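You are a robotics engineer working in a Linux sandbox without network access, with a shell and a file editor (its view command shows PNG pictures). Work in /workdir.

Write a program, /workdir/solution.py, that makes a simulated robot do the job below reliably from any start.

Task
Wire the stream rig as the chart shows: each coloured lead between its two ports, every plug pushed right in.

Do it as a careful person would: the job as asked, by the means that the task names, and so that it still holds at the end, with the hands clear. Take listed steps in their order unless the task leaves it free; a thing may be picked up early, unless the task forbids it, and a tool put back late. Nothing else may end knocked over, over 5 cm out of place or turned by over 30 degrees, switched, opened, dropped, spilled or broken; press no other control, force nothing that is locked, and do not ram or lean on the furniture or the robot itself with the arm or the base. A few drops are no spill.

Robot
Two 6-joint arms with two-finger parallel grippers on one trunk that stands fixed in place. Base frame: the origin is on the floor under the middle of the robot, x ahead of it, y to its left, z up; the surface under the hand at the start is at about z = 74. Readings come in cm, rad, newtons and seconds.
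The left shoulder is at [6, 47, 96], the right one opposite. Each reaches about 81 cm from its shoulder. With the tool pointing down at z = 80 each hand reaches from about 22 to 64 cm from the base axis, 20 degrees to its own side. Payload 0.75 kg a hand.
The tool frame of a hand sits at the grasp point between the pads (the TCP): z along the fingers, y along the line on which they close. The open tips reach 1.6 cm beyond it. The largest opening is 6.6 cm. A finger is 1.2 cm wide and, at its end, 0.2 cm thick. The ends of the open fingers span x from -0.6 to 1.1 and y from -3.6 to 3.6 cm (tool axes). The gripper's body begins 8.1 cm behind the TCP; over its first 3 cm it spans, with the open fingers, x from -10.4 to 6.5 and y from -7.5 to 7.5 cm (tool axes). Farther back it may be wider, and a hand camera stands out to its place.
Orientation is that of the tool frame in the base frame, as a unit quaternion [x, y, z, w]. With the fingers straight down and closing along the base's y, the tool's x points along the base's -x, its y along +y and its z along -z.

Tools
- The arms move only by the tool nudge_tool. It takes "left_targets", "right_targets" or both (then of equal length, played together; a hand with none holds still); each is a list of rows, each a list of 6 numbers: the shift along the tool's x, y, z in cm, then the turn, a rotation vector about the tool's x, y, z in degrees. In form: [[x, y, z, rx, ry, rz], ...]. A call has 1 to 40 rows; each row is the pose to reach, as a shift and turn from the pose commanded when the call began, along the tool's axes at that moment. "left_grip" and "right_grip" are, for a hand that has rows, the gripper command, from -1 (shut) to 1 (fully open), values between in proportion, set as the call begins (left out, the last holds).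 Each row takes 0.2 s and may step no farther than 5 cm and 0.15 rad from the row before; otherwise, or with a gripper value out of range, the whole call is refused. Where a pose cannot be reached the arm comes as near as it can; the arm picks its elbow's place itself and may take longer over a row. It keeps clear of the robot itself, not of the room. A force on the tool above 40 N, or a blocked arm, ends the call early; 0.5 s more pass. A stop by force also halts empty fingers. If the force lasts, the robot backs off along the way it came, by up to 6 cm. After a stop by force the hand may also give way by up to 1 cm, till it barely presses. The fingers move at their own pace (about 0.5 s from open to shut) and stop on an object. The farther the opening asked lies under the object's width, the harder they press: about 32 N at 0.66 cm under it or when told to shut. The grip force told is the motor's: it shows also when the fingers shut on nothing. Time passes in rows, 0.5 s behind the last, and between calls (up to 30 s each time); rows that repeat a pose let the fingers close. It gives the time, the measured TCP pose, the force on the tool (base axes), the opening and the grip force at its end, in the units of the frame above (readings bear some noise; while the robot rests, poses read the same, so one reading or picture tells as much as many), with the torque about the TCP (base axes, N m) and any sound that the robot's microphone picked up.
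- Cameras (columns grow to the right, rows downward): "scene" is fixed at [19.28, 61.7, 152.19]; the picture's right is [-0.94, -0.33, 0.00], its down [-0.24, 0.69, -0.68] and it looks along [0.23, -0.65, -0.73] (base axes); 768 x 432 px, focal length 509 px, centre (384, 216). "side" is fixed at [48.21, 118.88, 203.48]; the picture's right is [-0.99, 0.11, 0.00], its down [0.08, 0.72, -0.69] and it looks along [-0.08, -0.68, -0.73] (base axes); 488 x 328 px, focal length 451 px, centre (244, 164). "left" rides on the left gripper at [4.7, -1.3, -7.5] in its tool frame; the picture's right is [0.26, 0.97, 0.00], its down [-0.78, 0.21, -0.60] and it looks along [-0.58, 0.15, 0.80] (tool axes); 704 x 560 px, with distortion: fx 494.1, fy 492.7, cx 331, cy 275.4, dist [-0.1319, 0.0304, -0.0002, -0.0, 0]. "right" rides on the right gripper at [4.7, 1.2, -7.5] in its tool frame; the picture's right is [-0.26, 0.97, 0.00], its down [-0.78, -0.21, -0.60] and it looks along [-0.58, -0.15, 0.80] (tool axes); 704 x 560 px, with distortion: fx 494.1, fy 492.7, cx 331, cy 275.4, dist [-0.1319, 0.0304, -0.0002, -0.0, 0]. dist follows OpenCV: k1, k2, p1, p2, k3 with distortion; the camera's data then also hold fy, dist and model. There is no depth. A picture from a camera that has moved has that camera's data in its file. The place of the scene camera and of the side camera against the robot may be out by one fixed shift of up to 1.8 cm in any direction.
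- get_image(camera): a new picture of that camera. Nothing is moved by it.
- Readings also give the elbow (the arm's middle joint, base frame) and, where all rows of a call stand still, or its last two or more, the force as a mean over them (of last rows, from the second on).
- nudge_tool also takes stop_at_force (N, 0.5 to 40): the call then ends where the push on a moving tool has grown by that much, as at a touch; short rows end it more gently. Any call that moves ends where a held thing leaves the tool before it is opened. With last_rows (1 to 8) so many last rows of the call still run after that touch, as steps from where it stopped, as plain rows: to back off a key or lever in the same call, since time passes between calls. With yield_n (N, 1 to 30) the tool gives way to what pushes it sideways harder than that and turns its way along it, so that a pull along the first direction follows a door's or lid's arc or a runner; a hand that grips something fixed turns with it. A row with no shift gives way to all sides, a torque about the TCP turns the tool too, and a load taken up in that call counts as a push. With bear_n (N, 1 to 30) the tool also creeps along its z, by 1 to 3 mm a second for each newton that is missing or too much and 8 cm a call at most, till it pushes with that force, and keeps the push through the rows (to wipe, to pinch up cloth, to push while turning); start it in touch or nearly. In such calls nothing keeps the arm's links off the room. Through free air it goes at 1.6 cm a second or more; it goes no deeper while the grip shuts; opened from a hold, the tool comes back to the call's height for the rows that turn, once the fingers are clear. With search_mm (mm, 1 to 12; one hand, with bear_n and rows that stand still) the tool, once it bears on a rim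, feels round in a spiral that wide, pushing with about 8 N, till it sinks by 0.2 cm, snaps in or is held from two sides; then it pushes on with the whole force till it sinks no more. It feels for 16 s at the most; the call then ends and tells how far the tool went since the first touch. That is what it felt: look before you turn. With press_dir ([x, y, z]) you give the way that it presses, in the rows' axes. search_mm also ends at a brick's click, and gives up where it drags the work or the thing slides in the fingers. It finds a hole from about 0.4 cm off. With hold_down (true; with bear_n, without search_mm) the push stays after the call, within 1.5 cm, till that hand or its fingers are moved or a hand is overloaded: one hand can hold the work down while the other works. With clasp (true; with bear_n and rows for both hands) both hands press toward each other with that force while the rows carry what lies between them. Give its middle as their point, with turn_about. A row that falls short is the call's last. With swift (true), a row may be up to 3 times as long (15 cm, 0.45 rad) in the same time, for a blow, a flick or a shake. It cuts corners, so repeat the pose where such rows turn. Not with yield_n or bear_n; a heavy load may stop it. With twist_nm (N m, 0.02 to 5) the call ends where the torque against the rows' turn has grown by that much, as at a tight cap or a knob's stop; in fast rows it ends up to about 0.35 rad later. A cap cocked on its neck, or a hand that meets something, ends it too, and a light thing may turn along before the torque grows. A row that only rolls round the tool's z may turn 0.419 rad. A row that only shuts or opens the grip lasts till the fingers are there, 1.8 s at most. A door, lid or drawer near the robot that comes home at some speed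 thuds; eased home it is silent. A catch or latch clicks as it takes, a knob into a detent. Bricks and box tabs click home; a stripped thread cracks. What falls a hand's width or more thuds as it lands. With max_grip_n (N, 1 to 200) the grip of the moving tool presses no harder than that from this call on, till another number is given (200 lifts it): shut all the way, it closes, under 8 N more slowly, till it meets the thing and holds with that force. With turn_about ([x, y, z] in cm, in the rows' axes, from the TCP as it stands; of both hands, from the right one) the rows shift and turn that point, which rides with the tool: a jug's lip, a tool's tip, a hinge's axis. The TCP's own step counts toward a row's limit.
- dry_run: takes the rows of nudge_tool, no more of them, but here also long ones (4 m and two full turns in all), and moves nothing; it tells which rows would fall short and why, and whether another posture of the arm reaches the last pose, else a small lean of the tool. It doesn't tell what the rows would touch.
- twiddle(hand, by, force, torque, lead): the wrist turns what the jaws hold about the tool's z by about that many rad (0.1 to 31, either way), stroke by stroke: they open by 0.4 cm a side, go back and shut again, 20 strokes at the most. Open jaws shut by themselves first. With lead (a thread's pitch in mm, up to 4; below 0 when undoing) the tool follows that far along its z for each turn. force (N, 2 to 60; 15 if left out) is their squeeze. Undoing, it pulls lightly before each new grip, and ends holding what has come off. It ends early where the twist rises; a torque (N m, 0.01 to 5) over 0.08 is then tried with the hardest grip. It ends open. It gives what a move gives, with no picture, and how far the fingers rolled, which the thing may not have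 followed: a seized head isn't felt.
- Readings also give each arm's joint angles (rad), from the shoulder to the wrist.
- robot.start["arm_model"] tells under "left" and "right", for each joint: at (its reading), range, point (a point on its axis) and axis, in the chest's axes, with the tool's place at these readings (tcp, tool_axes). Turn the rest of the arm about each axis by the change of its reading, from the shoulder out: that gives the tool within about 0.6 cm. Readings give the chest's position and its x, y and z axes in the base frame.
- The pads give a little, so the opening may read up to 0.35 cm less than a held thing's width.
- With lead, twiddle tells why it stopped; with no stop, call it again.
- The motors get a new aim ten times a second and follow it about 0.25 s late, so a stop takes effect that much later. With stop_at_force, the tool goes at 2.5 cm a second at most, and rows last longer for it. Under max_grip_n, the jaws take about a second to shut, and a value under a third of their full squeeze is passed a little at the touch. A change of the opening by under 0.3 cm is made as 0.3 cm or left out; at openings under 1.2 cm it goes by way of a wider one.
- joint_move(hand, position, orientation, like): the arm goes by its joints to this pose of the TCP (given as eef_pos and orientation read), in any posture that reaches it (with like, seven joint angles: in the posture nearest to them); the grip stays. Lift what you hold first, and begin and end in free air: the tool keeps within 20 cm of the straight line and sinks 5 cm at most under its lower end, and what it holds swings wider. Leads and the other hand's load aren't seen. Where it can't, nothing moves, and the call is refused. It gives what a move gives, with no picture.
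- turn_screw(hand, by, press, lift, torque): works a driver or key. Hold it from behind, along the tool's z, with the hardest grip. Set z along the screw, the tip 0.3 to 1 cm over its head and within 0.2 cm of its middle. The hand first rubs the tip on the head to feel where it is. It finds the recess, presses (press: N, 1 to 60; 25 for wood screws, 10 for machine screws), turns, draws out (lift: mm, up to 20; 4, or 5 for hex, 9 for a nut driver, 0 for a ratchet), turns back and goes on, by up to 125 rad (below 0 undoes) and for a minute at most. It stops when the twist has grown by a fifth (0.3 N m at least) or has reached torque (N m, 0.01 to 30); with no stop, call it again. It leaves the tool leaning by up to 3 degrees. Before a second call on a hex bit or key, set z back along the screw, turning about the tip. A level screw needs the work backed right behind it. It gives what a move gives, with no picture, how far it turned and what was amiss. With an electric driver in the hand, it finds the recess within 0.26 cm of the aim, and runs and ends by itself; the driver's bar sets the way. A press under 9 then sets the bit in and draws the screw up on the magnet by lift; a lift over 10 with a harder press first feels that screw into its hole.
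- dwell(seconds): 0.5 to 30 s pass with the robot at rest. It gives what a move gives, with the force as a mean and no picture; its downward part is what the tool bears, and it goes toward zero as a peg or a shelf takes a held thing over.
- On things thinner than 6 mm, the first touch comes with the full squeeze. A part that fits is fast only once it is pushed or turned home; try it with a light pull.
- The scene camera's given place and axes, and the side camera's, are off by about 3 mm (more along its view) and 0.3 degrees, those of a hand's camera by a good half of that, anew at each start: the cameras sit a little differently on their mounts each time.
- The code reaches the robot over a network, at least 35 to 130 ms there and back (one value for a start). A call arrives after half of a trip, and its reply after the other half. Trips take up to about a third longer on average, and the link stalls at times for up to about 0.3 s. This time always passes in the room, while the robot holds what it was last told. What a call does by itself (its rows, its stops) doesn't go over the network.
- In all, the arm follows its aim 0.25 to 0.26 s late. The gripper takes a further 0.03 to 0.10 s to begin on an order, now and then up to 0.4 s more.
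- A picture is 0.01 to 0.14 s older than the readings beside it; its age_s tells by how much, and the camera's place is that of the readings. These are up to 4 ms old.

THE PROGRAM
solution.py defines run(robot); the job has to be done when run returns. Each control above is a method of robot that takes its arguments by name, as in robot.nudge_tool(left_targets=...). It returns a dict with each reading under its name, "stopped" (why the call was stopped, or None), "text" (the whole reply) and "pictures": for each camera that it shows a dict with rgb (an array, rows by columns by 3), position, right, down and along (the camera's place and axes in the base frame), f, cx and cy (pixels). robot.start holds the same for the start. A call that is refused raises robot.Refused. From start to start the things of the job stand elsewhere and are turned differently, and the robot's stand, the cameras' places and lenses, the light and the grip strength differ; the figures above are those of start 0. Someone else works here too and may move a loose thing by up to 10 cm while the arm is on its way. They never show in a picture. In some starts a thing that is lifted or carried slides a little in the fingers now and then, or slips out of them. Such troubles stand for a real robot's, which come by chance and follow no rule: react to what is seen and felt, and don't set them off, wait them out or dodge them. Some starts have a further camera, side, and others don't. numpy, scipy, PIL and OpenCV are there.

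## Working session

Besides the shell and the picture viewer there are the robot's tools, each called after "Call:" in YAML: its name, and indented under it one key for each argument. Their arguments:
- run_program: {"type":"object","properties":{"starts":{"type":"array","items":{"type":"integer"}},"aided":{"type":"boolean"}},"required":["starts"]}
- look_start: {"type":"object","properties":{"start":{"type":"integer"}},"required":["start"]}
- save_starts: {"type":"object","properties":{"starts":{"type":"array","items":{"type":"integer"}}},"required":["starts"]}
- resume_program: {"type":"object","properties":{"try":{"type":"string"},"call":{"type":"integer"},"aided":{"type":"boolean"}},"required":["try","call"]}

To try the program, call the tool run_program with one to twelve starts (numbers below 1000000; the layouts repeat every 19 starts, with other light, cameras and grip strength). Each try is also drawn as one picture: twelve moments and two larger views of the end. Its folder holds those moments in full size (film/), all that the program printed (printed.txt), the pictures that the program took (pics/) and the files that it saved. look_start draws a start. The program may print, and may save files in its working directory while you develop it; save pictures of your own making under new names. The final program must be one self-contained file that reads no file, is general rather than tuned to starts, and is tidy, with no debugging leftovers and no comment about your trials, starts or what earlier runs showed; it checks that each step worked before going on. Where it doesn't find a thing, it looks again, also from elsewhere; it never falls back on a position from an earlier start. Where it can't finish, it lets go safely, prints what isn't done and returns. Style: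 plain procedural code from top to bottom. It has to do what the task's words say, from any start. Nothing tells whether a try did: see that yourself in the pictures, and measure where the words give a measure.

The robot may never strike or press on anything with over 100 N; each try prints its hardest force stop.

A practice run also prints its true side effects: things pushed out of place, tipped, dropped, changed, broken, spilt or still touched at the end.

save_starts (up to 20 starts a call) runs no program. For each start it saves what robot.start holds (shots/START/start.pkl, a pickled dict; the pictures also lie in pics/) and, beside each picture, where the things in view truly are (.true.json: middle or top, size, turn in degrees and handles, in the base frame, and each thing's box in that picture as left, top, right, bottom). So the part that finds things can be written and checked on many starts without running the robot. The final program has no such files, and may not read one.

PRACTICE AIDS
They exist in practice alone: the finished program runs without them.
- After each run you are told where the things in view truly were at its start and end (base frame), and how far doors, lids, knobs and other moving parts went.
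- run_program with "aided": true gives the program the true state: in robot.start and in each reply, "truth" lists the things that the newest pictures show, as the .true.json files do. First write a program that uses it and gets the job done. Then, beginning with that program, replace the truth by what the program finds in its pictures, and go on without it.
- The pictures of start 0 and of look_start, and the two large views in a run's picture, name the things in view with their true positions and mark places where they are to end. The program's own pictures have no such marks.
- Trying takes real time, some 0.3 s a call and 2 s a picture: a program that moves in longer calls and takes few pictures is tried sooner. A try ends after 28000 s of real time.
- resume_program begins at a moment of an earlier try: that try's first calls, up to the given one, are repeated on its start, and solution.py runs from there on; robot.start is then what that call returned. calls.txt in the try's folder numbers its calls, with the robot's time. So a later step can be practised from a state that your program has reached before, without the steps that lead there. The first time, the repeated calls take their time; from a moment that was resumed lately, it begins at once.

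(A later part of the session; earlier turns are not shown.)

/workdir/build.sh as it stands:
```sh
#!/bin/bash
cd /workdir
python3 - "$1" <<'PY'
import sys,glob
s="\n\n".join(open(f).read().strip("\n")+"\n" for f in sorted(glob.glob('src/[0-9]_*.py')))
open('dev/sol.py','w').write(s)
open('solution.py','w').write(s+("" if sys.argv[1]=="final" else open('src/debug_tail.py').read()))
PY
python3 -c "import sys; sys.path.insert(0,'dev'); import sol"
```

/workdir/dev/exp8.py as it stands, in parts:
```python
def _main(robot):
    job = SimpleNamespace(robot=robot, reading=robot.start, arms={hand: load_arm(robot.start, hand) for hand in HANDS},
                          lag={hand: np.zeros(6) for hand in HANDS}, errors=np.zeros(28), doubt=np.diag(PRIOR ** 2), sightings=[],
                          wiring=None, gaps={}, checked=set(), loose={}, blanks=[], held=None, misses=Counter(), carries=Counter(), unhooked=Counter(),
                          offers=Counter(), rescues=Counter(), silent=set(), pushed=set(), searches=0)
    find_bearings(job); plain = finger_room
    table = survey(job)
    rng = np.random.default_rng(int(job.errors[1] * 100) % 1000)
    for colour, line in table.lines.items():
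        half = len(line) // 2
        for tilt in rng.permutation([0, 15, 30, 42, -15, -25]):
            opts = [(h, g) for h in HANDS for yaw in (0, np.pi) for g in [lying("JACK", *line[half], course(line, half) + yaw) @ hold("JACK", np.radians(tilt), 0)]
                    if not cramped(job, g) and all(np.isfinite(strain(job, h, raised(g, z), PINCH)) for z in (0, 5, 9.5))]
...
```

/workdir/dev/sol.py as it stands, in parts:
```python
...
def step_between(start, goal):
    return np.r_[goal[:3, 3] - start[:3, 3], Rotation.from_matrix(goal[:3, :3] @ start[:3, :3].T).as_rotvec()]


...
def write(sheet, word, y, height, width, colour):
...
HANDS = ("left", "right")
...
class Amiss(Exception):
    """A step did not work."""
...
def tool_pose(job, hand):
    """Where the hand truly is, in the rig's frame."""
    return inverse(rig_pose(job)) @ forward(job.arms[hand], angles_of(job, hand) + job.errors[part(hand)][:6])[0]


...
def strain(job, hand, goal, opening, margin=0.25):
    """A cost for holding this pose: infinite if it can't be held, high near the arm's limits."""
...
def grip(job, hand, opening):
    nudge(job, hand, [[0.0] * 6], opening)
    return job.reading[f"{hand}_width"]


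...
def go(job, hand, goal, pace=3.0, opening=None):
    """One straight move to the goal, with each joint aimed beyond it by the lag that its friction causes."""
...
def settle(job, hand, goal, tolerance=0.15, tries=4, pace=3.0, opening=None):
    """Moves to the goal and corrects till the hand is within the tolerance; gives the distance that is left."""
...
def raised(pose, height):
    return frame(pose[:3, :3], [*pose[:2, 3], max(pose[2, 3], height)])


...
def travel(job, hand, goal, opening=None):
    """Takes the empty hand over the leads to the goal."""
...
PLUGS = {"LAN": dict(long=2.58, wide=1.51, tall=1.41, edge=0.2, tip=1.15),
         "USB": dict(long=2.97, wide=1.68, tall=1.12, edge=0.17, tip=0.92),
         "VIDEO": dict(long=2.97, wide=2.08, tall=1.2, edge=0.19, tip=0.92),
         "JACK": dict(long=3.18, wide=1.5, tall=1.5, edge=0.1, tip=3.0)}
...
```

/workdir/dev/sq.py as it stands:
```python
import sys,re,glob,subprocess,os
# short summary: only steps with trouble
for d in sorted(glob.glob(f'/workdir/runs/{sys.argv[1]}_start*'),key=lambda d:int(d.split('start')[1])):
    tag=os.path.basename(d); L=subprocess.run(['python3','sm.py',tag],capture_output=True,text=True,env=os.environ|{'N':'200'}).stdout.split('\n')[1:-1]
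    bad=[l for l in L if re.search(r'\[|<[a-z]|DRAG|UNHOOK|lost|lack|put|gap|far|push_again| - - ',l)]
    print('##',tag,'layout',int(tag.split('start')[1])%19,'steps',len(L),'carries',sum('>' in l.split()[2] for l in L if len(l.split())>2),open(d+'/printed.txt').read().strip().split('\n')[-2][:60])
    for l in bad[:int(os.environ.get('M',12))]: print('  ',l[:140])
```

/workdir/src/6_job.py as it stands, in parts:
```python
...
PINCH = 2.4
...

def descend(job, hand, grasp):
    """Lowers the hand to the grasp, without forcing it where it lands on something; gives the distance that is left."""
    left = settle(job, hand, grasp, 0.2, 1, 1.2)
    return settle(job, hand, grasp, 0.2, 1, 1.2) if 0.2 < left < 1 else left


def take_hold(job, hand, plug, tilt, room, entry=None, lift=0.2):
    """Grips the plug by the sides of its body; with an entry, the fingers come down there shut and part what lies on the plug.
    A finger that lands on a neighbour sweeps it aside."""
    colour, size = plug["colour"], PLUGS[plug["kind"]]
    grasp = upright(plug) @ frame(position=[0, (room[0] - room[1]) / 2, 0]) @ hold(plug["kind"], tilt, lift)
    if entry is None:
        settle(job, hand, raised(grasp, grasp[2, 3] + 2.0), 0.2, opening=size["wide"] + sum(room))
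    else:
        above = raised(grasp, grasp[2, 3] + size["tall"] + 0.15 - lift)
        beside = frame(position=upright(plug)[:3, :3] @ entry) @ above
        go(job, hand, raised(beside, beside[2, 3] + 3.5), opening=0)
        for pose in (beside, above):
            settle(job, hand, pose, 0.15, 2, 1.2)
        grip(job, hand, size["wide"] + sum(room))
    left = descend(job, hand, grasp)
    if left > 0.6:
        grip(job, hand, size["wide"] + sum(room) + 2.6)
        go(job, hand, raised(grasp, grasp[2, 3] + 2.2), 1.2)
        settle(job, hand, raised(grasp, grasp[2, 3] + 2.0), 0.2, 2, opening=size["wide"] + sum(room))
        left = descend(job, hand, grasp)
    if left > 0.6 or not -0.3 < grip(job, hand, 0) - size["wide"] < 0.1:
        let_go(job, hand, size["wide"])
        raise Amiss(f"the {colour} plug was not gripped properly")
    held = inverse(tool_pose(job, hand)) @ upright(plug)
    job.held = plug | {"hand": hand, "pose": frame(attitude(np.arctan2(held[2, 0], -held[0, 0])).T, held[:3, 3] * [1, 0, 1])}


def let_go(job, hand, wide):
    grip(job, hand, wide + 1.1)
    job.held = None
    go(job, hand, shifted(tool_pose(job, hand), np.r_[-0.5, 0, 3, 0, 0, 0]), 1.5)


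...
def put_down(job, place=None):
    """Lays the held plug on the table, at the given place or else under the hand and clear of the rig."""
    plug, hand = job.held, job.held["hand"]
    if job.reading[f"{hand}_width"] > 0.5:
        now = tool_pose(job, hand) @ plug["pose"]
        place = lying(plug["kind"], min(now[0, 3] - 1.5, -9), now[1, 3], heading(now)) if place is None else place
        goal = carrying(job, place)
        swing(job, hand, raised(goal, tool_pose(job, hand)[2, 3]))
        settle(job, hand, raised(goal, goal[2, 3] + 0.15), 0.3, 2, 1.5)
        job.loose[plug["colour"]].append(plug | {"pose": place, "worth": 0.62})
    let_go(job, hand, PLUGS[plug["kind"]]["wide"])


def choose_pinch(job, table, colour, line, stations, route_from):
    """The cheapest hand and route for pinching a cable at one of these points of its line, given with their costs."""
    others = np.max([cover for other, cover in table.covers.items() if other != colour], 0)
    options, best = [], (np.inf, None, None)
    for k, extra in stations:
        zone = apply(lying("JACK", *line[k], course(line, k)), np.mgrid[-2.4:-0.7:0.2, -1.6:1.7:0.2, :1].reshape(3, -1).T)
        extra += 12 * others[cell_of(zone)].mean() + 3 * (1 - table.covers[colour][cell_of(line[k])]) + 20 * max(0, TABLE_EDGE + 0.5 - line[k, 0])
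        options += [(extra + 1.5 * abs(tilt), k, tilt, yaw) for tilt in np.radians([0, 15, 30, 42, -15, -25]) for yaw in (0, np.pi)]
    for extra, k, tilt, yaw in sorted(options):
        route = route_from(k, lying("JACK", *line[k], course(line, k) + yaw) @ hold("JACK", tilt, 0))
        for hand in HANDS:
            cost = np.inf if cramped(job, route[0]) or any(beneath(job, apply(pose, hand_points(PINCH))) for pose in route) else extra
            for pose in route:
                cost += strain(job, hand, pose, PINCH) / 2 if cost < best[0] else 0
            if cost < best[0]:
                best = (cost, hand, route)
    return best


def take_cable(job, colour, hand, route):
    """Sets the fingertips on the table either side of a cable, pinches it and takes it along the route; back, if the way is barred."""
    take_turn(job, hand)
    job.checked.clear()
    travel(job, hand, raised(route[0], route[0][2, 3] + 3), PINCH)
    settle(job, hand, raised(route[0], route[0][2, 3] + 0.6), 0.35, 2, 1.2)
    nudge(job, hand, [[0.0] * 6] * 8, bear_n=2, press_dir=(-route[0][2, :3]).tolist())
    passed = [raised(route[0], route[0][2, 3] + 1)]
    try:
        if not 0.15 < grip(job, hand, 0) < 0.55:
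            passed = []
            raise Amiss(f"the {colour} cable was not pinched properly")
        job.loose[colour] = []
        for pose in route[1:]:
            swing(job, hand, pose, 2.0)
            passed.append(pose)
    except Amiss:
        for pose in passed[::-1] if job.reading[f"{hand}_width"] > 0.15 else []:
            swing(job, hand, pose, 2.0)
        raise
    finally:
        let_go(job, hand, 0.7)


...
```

View /workdir/view/a.png

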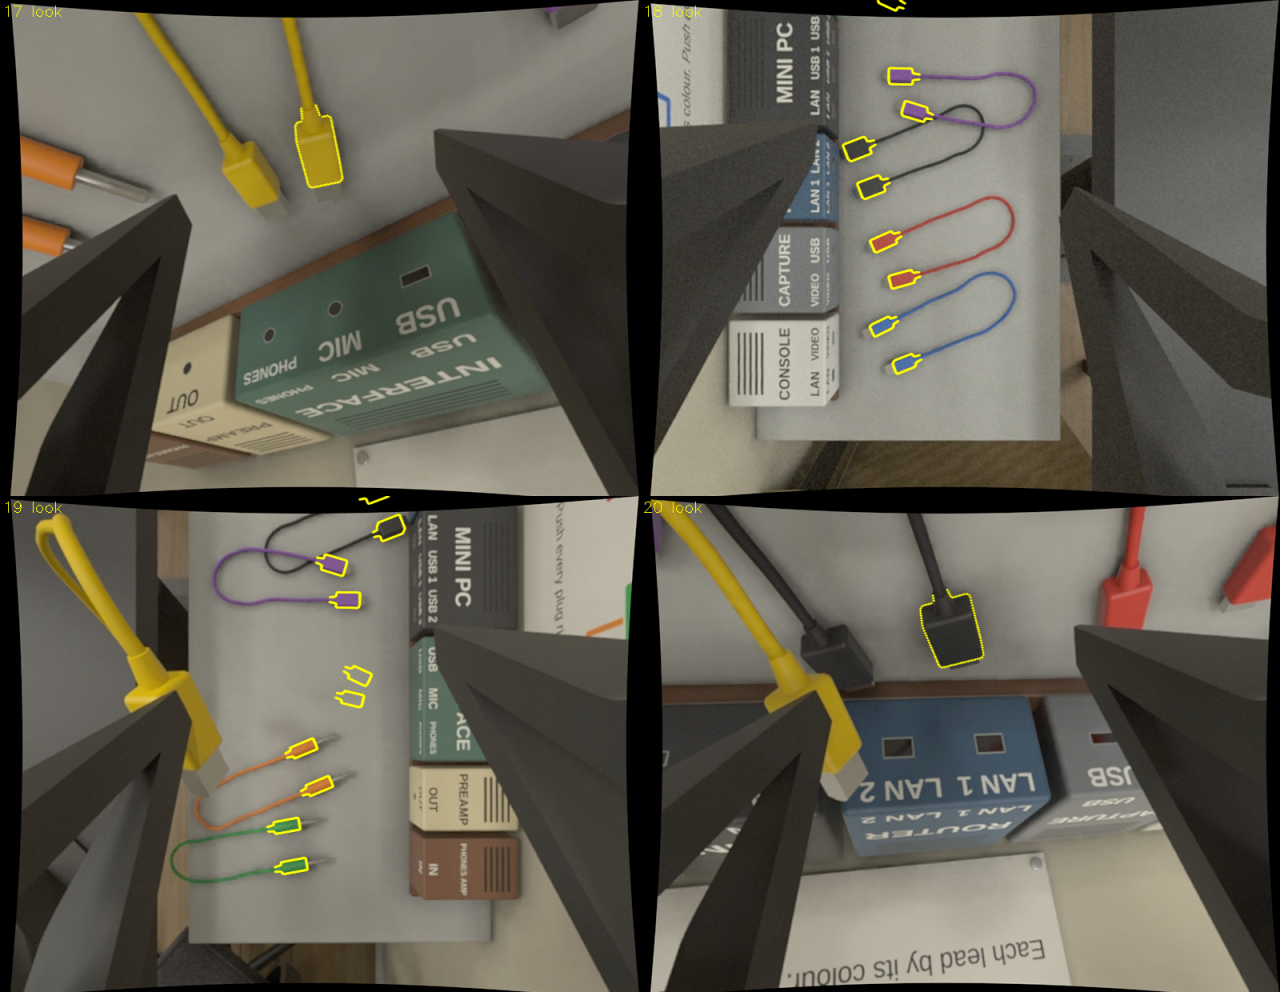

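```bash
cd /workdir; grep -c "not gripped properly" runs/02[5-9]_start*/trace.txt | grep -v ":0"; cd dev; for t in $(grep -l "not gripped properly" ../runs/02[89]_start*/trace.txt); do echo $t; grep -B4 "not gripped properly" $t | grep -E "take_hold/(settle/go|grip)" | cut -c1-130; done
```

```text
runs/027_start21/trace.txt:1
runs/027_start22/trace.txt:1
runs/027_start24/trace.txt:1
runs/028_start21/trace.txt:1
runs/029_start25/trace.txt:1
runs/029_start28/trace.txt:4
runs/029_start29/trace.txt:15
runs/029_start34/trace.txt:5
runs/029_start43/trace.txt:1
runs/029_start50/trace.txt:4
../runs/028_start21/trace.txt
      131.7 l take_hold/settle/go [-10.07  33.68   3.08] [ 4. -0. 11.] F [-5.  2. 18.] w 2.85  
      132.5 l take_hold/settle/go [-10.    33.64   3.07] [ 4. -1. 11.] F [-7.  6. 27.] w 2.81  
../runs/029_start25/trace.txt
      859.8 l move_plug/take_hold/grip [-10.41   5.48   3.31] [-4.  0. 15.] F [ 0.  1. -0.] w 2.1  
      861.0 l take_hold/settle/go [-10.17   5.25   3.05] [-4. -1. 15.] F [-3.  3. 19.] w 2.16  
../runs/029_start28/trace.txt
      811.5 l take_hold/settle/go [-10.61   7.16   3.83] [ 3.  0. 20.] F [ 2. -3. -4.] w 2.52  
      812.7 l take_hold/settle/go [-10.33   6.77   3.17] [ 3. -1. 20.] F [-6.  9. 11.] w 2.47  
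      825.5 r take_hold/settle/go [-10.27   7.18   3.89] [ 4. -0. 15.] F [-5. -8.  2.] w 2.57  
      826.8 r take_hold/settle/go [-10.38   7.95   3.13] [ 5.  1. 16.] F [1. 4. 7.] w 2.52  
      844.2 r take_hold/settle/go [-10.42   7.97   3.22] [ 0.  1. 15.] F [-4. -6.  7.] w 2.57  
      845.1 r take_hold/settle/go [-10.4    8.     3.18] [ 0.  1. 15.] F [-4. -6. 14.] w 2.57  
      971.1 r move_plug/take_hold/grip [-6.9  17.57  3.33] [71.  0. 35.] F [ 4.  7. -2.] w 2.86  
      972.3 r take_hold/settle/go [-6.59 17.83  3.23] [71. -0. 36.] F [-11. -11.  12.] w 2.84  
../runs/029_start29/trace.txt
      620.7 l move_plug/take_hold/grip [-6.61  9.81  2.91] [-35.  -0.  20.] F [ 1. -0.  2.] w 3.08  
      621.5 l take_hold/settle/go [-6.33  9.48  2.85] [-35.  -0.  21.] F [-7.  9. 10.] w 3.06  
      1471.5 r take_hold/settle/go [-9.85  2.73  2.34] [11. -0. 23.] F [-2. -5.  2.] w 3.1  
      1472.5 r move_plug/take_hold/grip [-9.89  2.76  2.32] [11. -0. 23.] F [-3. -4.  1.] w 0.99  
      1488.2 r take_hold/settle/go [-9.96  2.47  2.75] [10.  0. 19.] F [1. 3. 3.] w 3.1  
      1489.2 r move_plug/take_hold/grip [-9.95  2.44  2.65] [10.  0. 19.] F [-3. -4.  3.] w 0.99  
      1528.1 r take_hold/settle/go [-16.13   2.89   1.95] [ 5. -0. 27.] F [-4. -8.  5.] w 3.08  
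      1529.1 r move_plug/take_hold/grip [-16.23   2.99   1.97] [ 5. -0. 27.] F [-1. -2.  4.] w 0.99  
      1547.2 r take_hold/settle/go [-16.42   2.76   2.76] [ 2.  0. 13.] F [2. 1. 2.] w 3.1  
      1548.3 r move_plug/take_hold/grip [-16.46   2.73   2.73] [ 2. -0. 13.] F [-0. -1.  2.] w 0.99  
      1595.9 r take_hold/settle/go [-13.39   6.93   4.38] [49.  0. 22.] F [ 2.  1. -4.] w 3.08  
      1597.1 r take_hold/settle/go [-12.72   7.28   3.4 ] [48.  0. 24.] F [-4. -6.  5.] w 3.06  
      1616.7 r take_hold/settle/go [-13.61   5.83   2.47] [43. -0. 18.] F [2. 3. 1.] w 3.1  
      1617.7 r move_plug/take_hold/grip [-13.65   5.79   2.44] [43.  0. 18.] F [-3. -3.  2.] w 0.99  
      1700.6 r take_hold/settle/go [-16.14   9.55   2.  ] [77.  0. 19.] F [-6. -9.  2.] w 3.1  
      1701.6 r move_plug/take_hold/grip [-16.1    9.61   2.09] [77.  0. 20.] F [ -6. -10.   2.] w 1.01  
      1727.3 r take_hold/settle/go [-15.29   9.94   2.53] [77. -0. 21.] F [-0. -6.  3.] w 3.06  
      1728.3 r move_plug/take_hold/grip [-16.38  10.63   2.54] [78. -0. 21.] F [ 1. -1.  2.] w 0.0  
      1793.2 r take_hold/settle/go [-18.07   9.12   2.49] [82. -0. 20.] F [0. 1. 3.] w 2.68  
      1794.2 r move_plug/take_hold/grip [-18.03   9.06   2.35] [82.  0. 20.] F [-2. -2.  1.] w 0.0  
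      1924.7 l take_hold/settle/go [-10.14  21.89   2.09] [ 9.  0. 15.] F [ 1. -1.  4.] w 2.7  
      1925.7 l move_plug/take_hold/grip [-10.21  21.88   2.01] [ 9.  0. 15.] F [ 2. -1.  2.] w 0.99  
      2161.8 l take_hold/settle/go [-17.39  23.39   2.58] [49.  0. 14.] F [ 1.  0. -4.] w 3.1  
      2162.8 l move_plug/take_hold/grip [-17.35  23.31   2.67] [49. -0. 14.] F [ 2. -2.  0.] w 0.97  
      2179.4 l take_hold/settle/go [-17.11  23.6    2.79] [51. -0.  9.] F [-3.  4.  3.] w 3.1  
      2180.4 l move_plug/take_hold/grip [-17.02  23.52   2.82] [51. -0.  9.] F [-3.  4.  2.] w 0.99  
      2218.8 l take_hold/settle/go [-15.97  23.94   2.7 ] [76.  0. 19.] F [ 0. -1.  2.] w 2.7  
      2219.8 l move_plug/take_hold/grip [-15.99  23.9    2.66] [76.  0. 19.] F [0. 0. 4.] w 0.99  
      2274.0 l take_hold/settle/go [-13.57  22.21   2.75] [40. -0. 20.] F [0. 0. 2.] w 2.5  
      2274.9 l move_plug/take_hold/grip [-13.53  22.24   2.66] [40. -0. 20.] F [-1.  1.  1.] w 0.97  
../runs/029_start34/trace.txt
      603.5 l move_plug/take_hold/grip [-6.19 23.24  3.43] [30. -0. 16.] F [-2.  2.  0.] w 2.08  
      604.8 l take_hold/settle/go [-6.03 22.95  3.23] [31. -1. 16.] F [-11.   7.  21.] w 2.21  
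      940.3 l take_hold/settle/go [-11.44   8.33   3.82] [-15.  -0.  20.] F [ 4. -9. -4.] w 2.46  
      941.5 l take_hold/settle/go [-11.23   7.81   3.22] [-15.  -1.  21.] F [-4.  2. 11.] w 2.5  
      957.5 r take_hold/settle/go [-11.14   8.42   3.77] [-15.  -0.  15.] F [ 6. 11. -4.] w 2.53  
      958.7 r take_hold/settle/go [-11.02   8.7    3.18] [-15.   1.  15.] F [-6. -9. 11.] w 2.56  
      976.6 l take_hold/settle/go [-11.27   8.45   3.1 ] [-15.  -0.  15.] F [-4.  7.  8.] w 2.53  
      977.4 l take_hold/settle/go [-10.93   7.97   3.06] [-15.  -1.  16.] F [-8. 10. 12.] w 2.5  
      993.6 r take_hold/settle/go [-11.37   8.58   2.89] [-17.   0.  15.] F [-3. -6.  8.] w 2.56  
      994.5 r take_hold/settle/go [-11.33   8.93   2.79] [-18.   1.  15.] F [-3. -3. 10.] w 2.5  
../runs/029_start43/trace.txt
      780.5 l take_hold/settle/go [-9.3   9.09  2.83] [55. -1. 14.] F [-4.  1.  8.] w 3.04  
      781.4 l take_hold/settle/go [-9.29  9.09  2.8 ] [54. -1. 15.] F [-1. -1. 17.] w 3.07  
../runs/029_start50/trace.txt
      642.7 l move_plug/take_hold/grip [-6.63  1.68  3.33] [-31.   0.  15.] F [2. 0. 0.] w 2.88  
      643.9 l take_hold/settle/go [-6.5   1.38  3.24] [-31.  -0.  16.] F [-6. 11. 18.] w 2.82  
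      664.9 l take_hold/settle/go [-7.37  0.08  3.23] [-35.  -0.  16.] F [-7.  4.  6.] w 2.88  
      665.6 l take_hold/settle/go [-7.23 -0.07  3.21] [-35.  -0.  16.] F [-9.  6. 12.] w 2.89  
      805.2 l move_plug/take_hold/grip [-10.5   30.74   3.44] [58. -0. 15.] F [ 4. -1. -3.] w 2.1  
      806.4 l take_hold/settle/go [-10.36  30.65   2.95] [58. -1. 16.] F [-6.  3. 25.] w 2.17  
      822.2 l take_hold/settle/go [-9.94 30.2   3.05] [58. -1. 10.] F [-1. -1. 18.] w 2.16  
      822.9 l take_hold/settle/go [-9.96 30.24  3.04] [59. -1. 11.] F [-7.  1. 25.] w 2.13  
```

```bash
cd /workdir/dev; M=10 python3 sq.py 029 | cut -c1-250
```

```text
## 029_start25 layout 6 steps 23 carries 7 Every plug was seen to be home in its port.
   35s black -19,9>34 #0 B<R,P<Y l [:pinch]
   54s black -19,9>34 #1 B<R,P<Y l
   556s Pr(-3.9,-4.2,14;0.98) #14 r25 - - - +
   640s Pl(-5.0,0.4,25;0.99) #15 l20 - - - +
   848s Yl(-9.6,7.5,17;0.67) #19 R<Y ov 100 0.0,0.0 0.0 l15 [100:grip]
   868s Yl(-9.4,8.2,24;0.99) #20 R<Y l15 put-10.0,10.0,11
## 029_start26 layout 7 steps 81 carries 16 Not done: CONSOLE LAN, CONSOLE VIDEO, CAPTURE VIDEO, CAPTURE
   75s yellow -20,-3>0 #1 r lack[yellow] g0 g0
   146s green -22,-30>-14 #2 lostYr r lack[yellow] g0 g0
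   216s Or(-12.1,-24.3,-6;0.97) #3 lostYl r10 + lack[yellow] g0 g0
   292s Ol(-10.4,-21.5,52;0.62) #4 lostYr r10 + lack[yellow] g0 g0
   374s black -26,12>-34 #5 lostYr r lack[yellow] g0 g0
   444s Gr(-11.2,-17.3,0;0.97) #6 K<O,lostYl r10 + lack[yellow] g0 g0
   522s Gl(-10.2,-12.3,55;0.62) #7 K<O,O<G,lostYl r15 + lack[yellow] g0 g0
   603s Yl(-15.7,0.1,0;0.62) #8 K<O,lostYr l20 - [99:sits badly in the fingers] putNone
   794s Yl(-9.0,9.9,-0;0.62) #12 K<O [118:gone] lack[yellow] g0 g0
   829s Yr(-16.0,9.4,-1;0.62) #13 K<O,lostYl l40 - - - - - - - - [145:did not go into MINI PC LAN] putNone
## 029_start27 layout 8 steps 30 carries 11 Every plug was seen to be home in its port.
   389s black -29,4>26 #9 G<R,O<R,P<K l
   424s purple -19,6>-34 #10 B<K,G<R,O<R r [49:pinch]
   443s purple -19,6>-34 #11 B<K,G<R,O<R r [51:pinch]
   462s Pl(-2.7,9.6,2;0.98) #12 B<K,G<R,O<R l40 put-6.0,9.6,1
   492s yellow -26,-3>15 #13 B<K,G<R,O<R l [56:pinch]
   518s Kl(-11.7,25.7,-21;0.76) #14 B<K,G<R,O<R l10 [59:stop 1 (left ]
   534s purple -20,3>-34 #15 B<K,G<R,O<R r [61:pinch]
   851s Kl(-3.6,21.6,-0;0.91) #23 B<K,Y<R DRAG l
   874s Kl(-11.3,19.6,-52;0.71) #24 K<B,B<K,Y<R DRAG l far4
   899s Kl(-16.6,24.4,-72;0.83) #25 B<K,Y<R ov 99 0.0,0.0 0.0 l10 + far4
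## 029_start28 layout 9 steps 30 carries 8 Every plug was seen to be home in its port.
   35s red -22,15>18 #0 K<P l [:pinch]
   293s black -19,4>-4 #7 G<O,O<Y,Y<O r
   435s black -26,-5>22 #11 G<O,O<Y,P<K,Y<O l [53:pinch]
   461s black -26,-5>22 #12 G<O,O<Y,P<K,Y<O l
   572s Rr(-9.3,6.2,3;0.99) #15 G<O,O<Y,Y<O r15 [68:stop 6 (right] putNone
   803s Yl(-10.2,7.1,2;0.66) #21 R<Y l20 [97:grip]
   819s Yr(-9.5,5.6,7;0.73) #22 R<Y r15 [100:grip]
   833s Yr(-9.3,5.2,15;0.98) #23 R<Y r15 [103:grip]
   851s Yl(-10.3,7.4,-1;0.73) #24 R<Y l40 put-10.0,10.0,0
   928s Yr(-6.0,17.6,72;0.86) #26 R<Y,Y<B DRAG l [115:pinch]
## 029_start29 layout 10 steps 85 carries 27 Not done: CAPTURE VIDEO, MINI PC USB 1 (last trouble: the re
   184s black -29,7>-34 #4 P<K r
   608s Rr(-6.5,9.4,-34;0.89) #14 R<Y ov 73 -0.4,1.0 3.1 l20 [73:grip]
   629s Rr(-7.1,7.8,-42;0.98) #15 R<Y ov 76 0.1,-0.3 0.0 l20 put-10.0,1.2,-20
   658s UNHOOK Rr(-11.1,0.8,-63;0.99) #16 R<Y,Y<R l20 put-6.6,7.0,-10
   682s Rr(-6.3,6.8,-37;0.99) #17 R<Y l25 put-10.0,1.2,-18
   707s UNHOOK Rr(-10.9,0.8,-58;0.99) #18 R<Y,Y<R l20 put-6.8,6.7,-10
   730s Rr(-6.4,6.7,-35;0.98) #19 R<Y l20 put-10.0,1.2,-17
   754s UNHOOK Rr(-10.6,1.0,-55;0.99) #20 R<Y,Y<R l20 put-6.6,6.8,-10
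   778s Rr(-6.4,7.0,-33;0.99) #21 R<Y l45 - - - - +
   971s black -27,-32>4 #24 r
## 029_start30 layout 11 steps 25 carries 10 Every plug was seen to be home in its port.
   71s orange -29,-14>-33 #1 B<R,Y<O r [13:pinch]
   249s black -22,8>-4 #6 B<R r
   357s Br(-2.9,30.6,-4;0.99) #9 P<K l10 [42:sits badly in the fingers] putNone
   429s black -26,-4>27 #11 P<K l
## 029_start34 layout 15 steps 34 carries 10 Every plug was seen to be home in its port.
   49s black -19,14>36 #0 l [:pinch]
   71s black -19,14>36 #1 l [18:pinch]
   93s black -19,14>36 #2
   93s Kr(-6.1,8.7,-31;0.95) #2 l15 put-6.0,8.7,-15
   150s black -20,11>36 #4 l
   591s Bl(-6.1,23.4,31;0.97) #15 B<K,O<Y ov 69 0.0,0.0 0.0 l15 [69:grip]
   612s Bl(-6.0,23.5,30;0.97) #16 B<K,O<Y ov 72 0.0,0.0 0.0 l15 put-8.5,26.5,15
   683s Rl(-9.5,7.8,-15;0.99) #18 O<Y l15 - + gap2=0.27
   930s Yl(-11.1,8.4,-15;0.62) #24 R<Y l20 [108:grip]
   948s Yr(-10.7,6.5,-8;0.78) #25 R<Y r15 [111:grip]
## 029_start36 layout 17 steps 16 carries 4 Not done: CONSOLE LAN, ROUTER LAN 1 (last trouble: None).
   36s blue -19,28>39 #0 l <thud,_thud> lack[blue] g0 g0
   100s black -26,10>34 #1 l lack[blue] g0 g0
   168s yellow -21,-19>14 #2 l lack[blue] g0 g0
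   237s green -28,-41>-14 #3 r lack[blue] g0 g0
   293s Ol(-6.6,-21.1,23;0.96) #4 r15 + lack[blue] g0 g0
   359s Or(-4.1,-26.7,-17;0.87) #5 r15 + lack[blue] g0 g0
   424s Gr(-13.1,-14.4,-0;0.62) #6 r15 + lack[blue] g0 g0
   491s Gl(-10.8,-13.4,63;0.96) #7 O<G r15 + lack[blue] g0 g0
   562s Pr(-4.5,0.1,3;0.62) #8 r45 + lack[blue] g0 g0
   627s Pl(-6.0,3.2,38;0.62) #9 r30 - + lack[blue] g0 g0
## 029_start38 layout 0 steps 34 carries 18 Every plug was seen to be home in its port.
   36s UNHOOK Pl(-9.8,0.8,-37;0.98) #0 K<P,P<K,P<R,R<K,R<P l15 put-9.5,7.9,30
   63s UNHOOK Kr(-12.3,10.4,34;0.90) #1 K<P,P<K,P<R,R<K ov 15 0.0,0.0 0.0 l15 put-9.9,2.8,1
   632s black -26,-11>30 #16 K<P,Y<R l
   704s Rr(-8.8,6.0,-42;0.98) #18 K<P,Y<R l25 - - +
   1073s black -26,-11>28 #27 G<P l
   1113s Pl(-10.8,-10.1,13;0.98) #28 K<B,B<K,G<P r25 - - +
## 029_start40 layout 2 steps 33 carries 13 Every plug was seen to be home in its port.
   34s UNHOOK Pr(-9.8,-5.8,-0;0.98) #0 P<Y,Y<P r15 put-10.9,-9.7,-30
   56s black -20,13>34 #1 P<Y l
   356s Pl(-9.2,-0.6,36;0.99) #9 B<K r15 <thud> [40:stop 1 (right] putNone
   431s Yl(-10.5,4.7,-25;0.99) #11 B<K l35 [50:stop 1 (left ] putNone
   595s black -26,35>24 #15 B<K,Y<R l
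   632s black -26,24>2 #16 B<K,Y<R l
   671s Ol(-10.3,-33.8,-19;0.98) #17 B<K,B<R,B<Y,R<K,Y<K,Y<R r0 - - [78:did not go into INTERFACE PHONES] putNone
   724s black -27,1>34 #18 B<K,B<R,B<Y,G<O,R<K,R<Y,Y<K l
   827s blue -27,3>32 #21 G<O,Y<R l [92:pinch]
   853s blue -27,5>32 #22 B<Y,G<O,Y<R l [94:pinch]
## 029_start43 layout 5 steps 57 carries 9 Every plug was seen to be home in its port.
   34s UNHOOK Kr(-3.0,8.3,22;0.82) #0 K<P,P<K [12:gone]
   43s UNHOOK Kr(-3.0,8.3,22;0.58) #1 K<P,P<K [15:gone] lack[black] g0 g0
   77s Ol(-15.8,-18.0,17;0.62) #2 K<P,P<K,lostKr r10 + lack[black] g0 g0
   140s Or(-4.4,-27.2,-20;0.98) #3 K<P,P<K,lostKr r15 + lack[black] g0 g0
   209s Gl(-15.6,-28.8,-3;0.87) #4 K<P,G<O,P<K,lostKr ov 52 -0.7,-0.6 5.3 r0 + lack[black] g0 g0
   277s Gr(-16.7,-31.1,-85;0.62) #5 K<P,P<K,lostKr r15 + lack[black] g0 g0
   343s yellow -22,-9>-34 #6 K<P,P<K,lostKr r lack[black] g0 g0
   410s Pr(-5.1,-2.9,-8;0.62) #7 K<P,P<K,Y<O,lostKr r35 - +
   461s Pl(-2.7,2.6,19;0.98) #8 K<P,P<K,Y<O r40 - - +
   530s black -9,-4>-4 #9 K<P,P<K,Y<O
## 029_start50 layout 12 steps 30 carries 7 Every plug was seen to be home in its port.
   35s UNHOOK Kl(-4.9,12.6,-23;0.95) #0 K<R,R<K l15 put-4.6,23.0,19
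   225s black -21,17>27 #5 l
   262s Rr(-9.3,0.2,-1;0.99) #6 l35 - - +
   630s UNHOOK Yr(-7.2,0.9,-33;0.97) #15 R<Y,Y<R ov 76 0.0,0.7 3.1 l15 [76:grip]
   651s Yr(-7.2,0.3,-36;0.98) #16 R<Y,Y<R ov 79 0.0,-0.7 0.0 l15 [79:grip]
   673s Yr(-5.3,1.5,-27;0.98) #17 R<Y,Y<R DRAG l
   796s Bl(-10.5,30.9,58;0.89) #20 B<K,R<B ov 98 -0.3,-0.3 3.1 l15 [98:grip]
   812s Bl(-10.2,30.8,58;0.85) #21 B<K,R<B ov 101 -0.6,-0.2 3.1 l10 [101:grip]
   828s Bl(-10.4,30.9,60;0.91) #22 B<K,R<B DRAG l <pop> far1 g0 far2 g0
   868s black -25,28>4 #23 K<R,B<K,R<B l
```

```bash
cd /workdir; python3 - <<'E'
import re
p='src/6_job.py'; s=open(p).read()
def rep(a,b,n=1):
    global s
    assert s.count(a)==n,(a,s.count(a)); s=s.replace(a,b)
rep('''def descend(job, hand, grasp):
    """Lowers the hand to the grasp, without forcing it where it lands on something; gives the distance that is left."""
    left = settle(job, hand, grasp, 0.2, 1, 1.2)
    return settle(job, hand, grasp, 0.2, 1, 1.2) if 0.2 < left < 1 else left


''','')
rep('''    A finger that lands on a neighbour sweeps it aside."""''','''    A finger that lands on a neighbour eases off and sweeps it aside."""''')
rep('''    left = descend(job, hand, grasp)
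    if left > 0.6:
        grip(job, hand, size["wide"] + sum(room) + 2.6)
        go(job, hand, raised(grasp, grasp[2, 3] + 2.2), 1.2)
        settle(job, hand, raised(grasp, grasp[2, 3] + 2.0), 0.2, 2, opening=size["wide"] + sum(room))
        left = descend(job, hand, grasp)
    if left > 0.6 or not -0.3 < grip(job, hand, 0) - size["wide"] < 0.1:
        let_go(job, hand, size["wide"])
        raise Amiss(f"the {colour} plug was not gripped properly")
''','''    left = settle(job, hand, grasp, 0.2, 1, 1.2)
    if 0.2 < left < 0.8:
        left = settle(job, hand, grasp, 0.2, 1, 1.2)
    if left > 0.6:
        go(job, hand, tool_pose(job, hand))
        let_go(job, hand, 2.6)
        raise Amiss(f"a finger landed on something beside the {colour} plug")
    if not -0.3 < grip(job, hand, 0) - size["wide"] < 0.1:
        let_go(job, hand)
        raise Amiss(f"the {colour} plug was not gripped properly")
''')
rep('''def let_go(job, hand, wide):
    grip(job, hand, wide + 1.1)
''','''def let_go(job, hand, wider=1.2):
    grip(job, hand, max(job.reading[f"{hand}_width"], 0.6) + wider)
''')
rep('let_go(job, hand, size["wide"])','let_go(job, hand)')
rep('let_go(job, hand, PLUGS[plug["kind"]]["wide"])','let_go(job, hand)')
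rep('let_go(job, hand, 0.7)','let_go(job, hand)')
rep('''(extra + 1.5 * abs(tilt), k, tilt, yaw)''','''(extra + max(1.5 * tilt, -2.5 * tilt), k, tilt, yaw)''')
rep('''            for pose in route:
                cost += strain(job, hand, pose, PINCH) / 2''','''            cost += sum(2 * max(0, 1 - np.linalg.norm(step_between(pose, route[0]) / [3, 3, 3, 0.4, 0.4, 0.4])) for pose in job.slips[hand])
            for pose in route:
                cost += strain(job, hand, pose, PINCH) / 2''')
rep('''    job.checked.clear()
    travel(job, hand, raised(route[0], route[0][2, 3] + 3), PINCH)''','''    job.checked.clear()
    job.slips[hand].append(route[0])
    travel(job, hand, raised(route[0], route[0][2, 3] + 3), PINCH)''')
rep('''        if not 0.15 < grip(job, hand, 0) < 0.55:
            passed = []''','''        if tool_pose(job, hand)[2, 3] > route[0][2, 3] + 0.8 or not 0.15 < grip(job, hand, 0) < 0.55:
            passed = []''')
rep('''            passed.append(pose)
    except Amiss:''','''            passed.append(pose)
        job.slips[hand].pop()
    except Amiss:''')
rep('''silent=set(), pushed=set(), searches=0)''','''silent=set(), pushed=set(), searches=0,
                          slips={hand: [] for hand in HANDS})''')
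open(p,'w').write(s)
p='dev/exp8.py'; s=open(p).read()
rep('searches=0)','searches=0, slips={hand: [] for hand in HANDS})')
open(p,'w').write(s)
E
./build.sh dbg; mkdir -p old; cp -r src old/src_032; grep -n "STEPS" src/6_job.py
```

```text
5:STEPS = 80
638:    for _ in range(STEPS):
```

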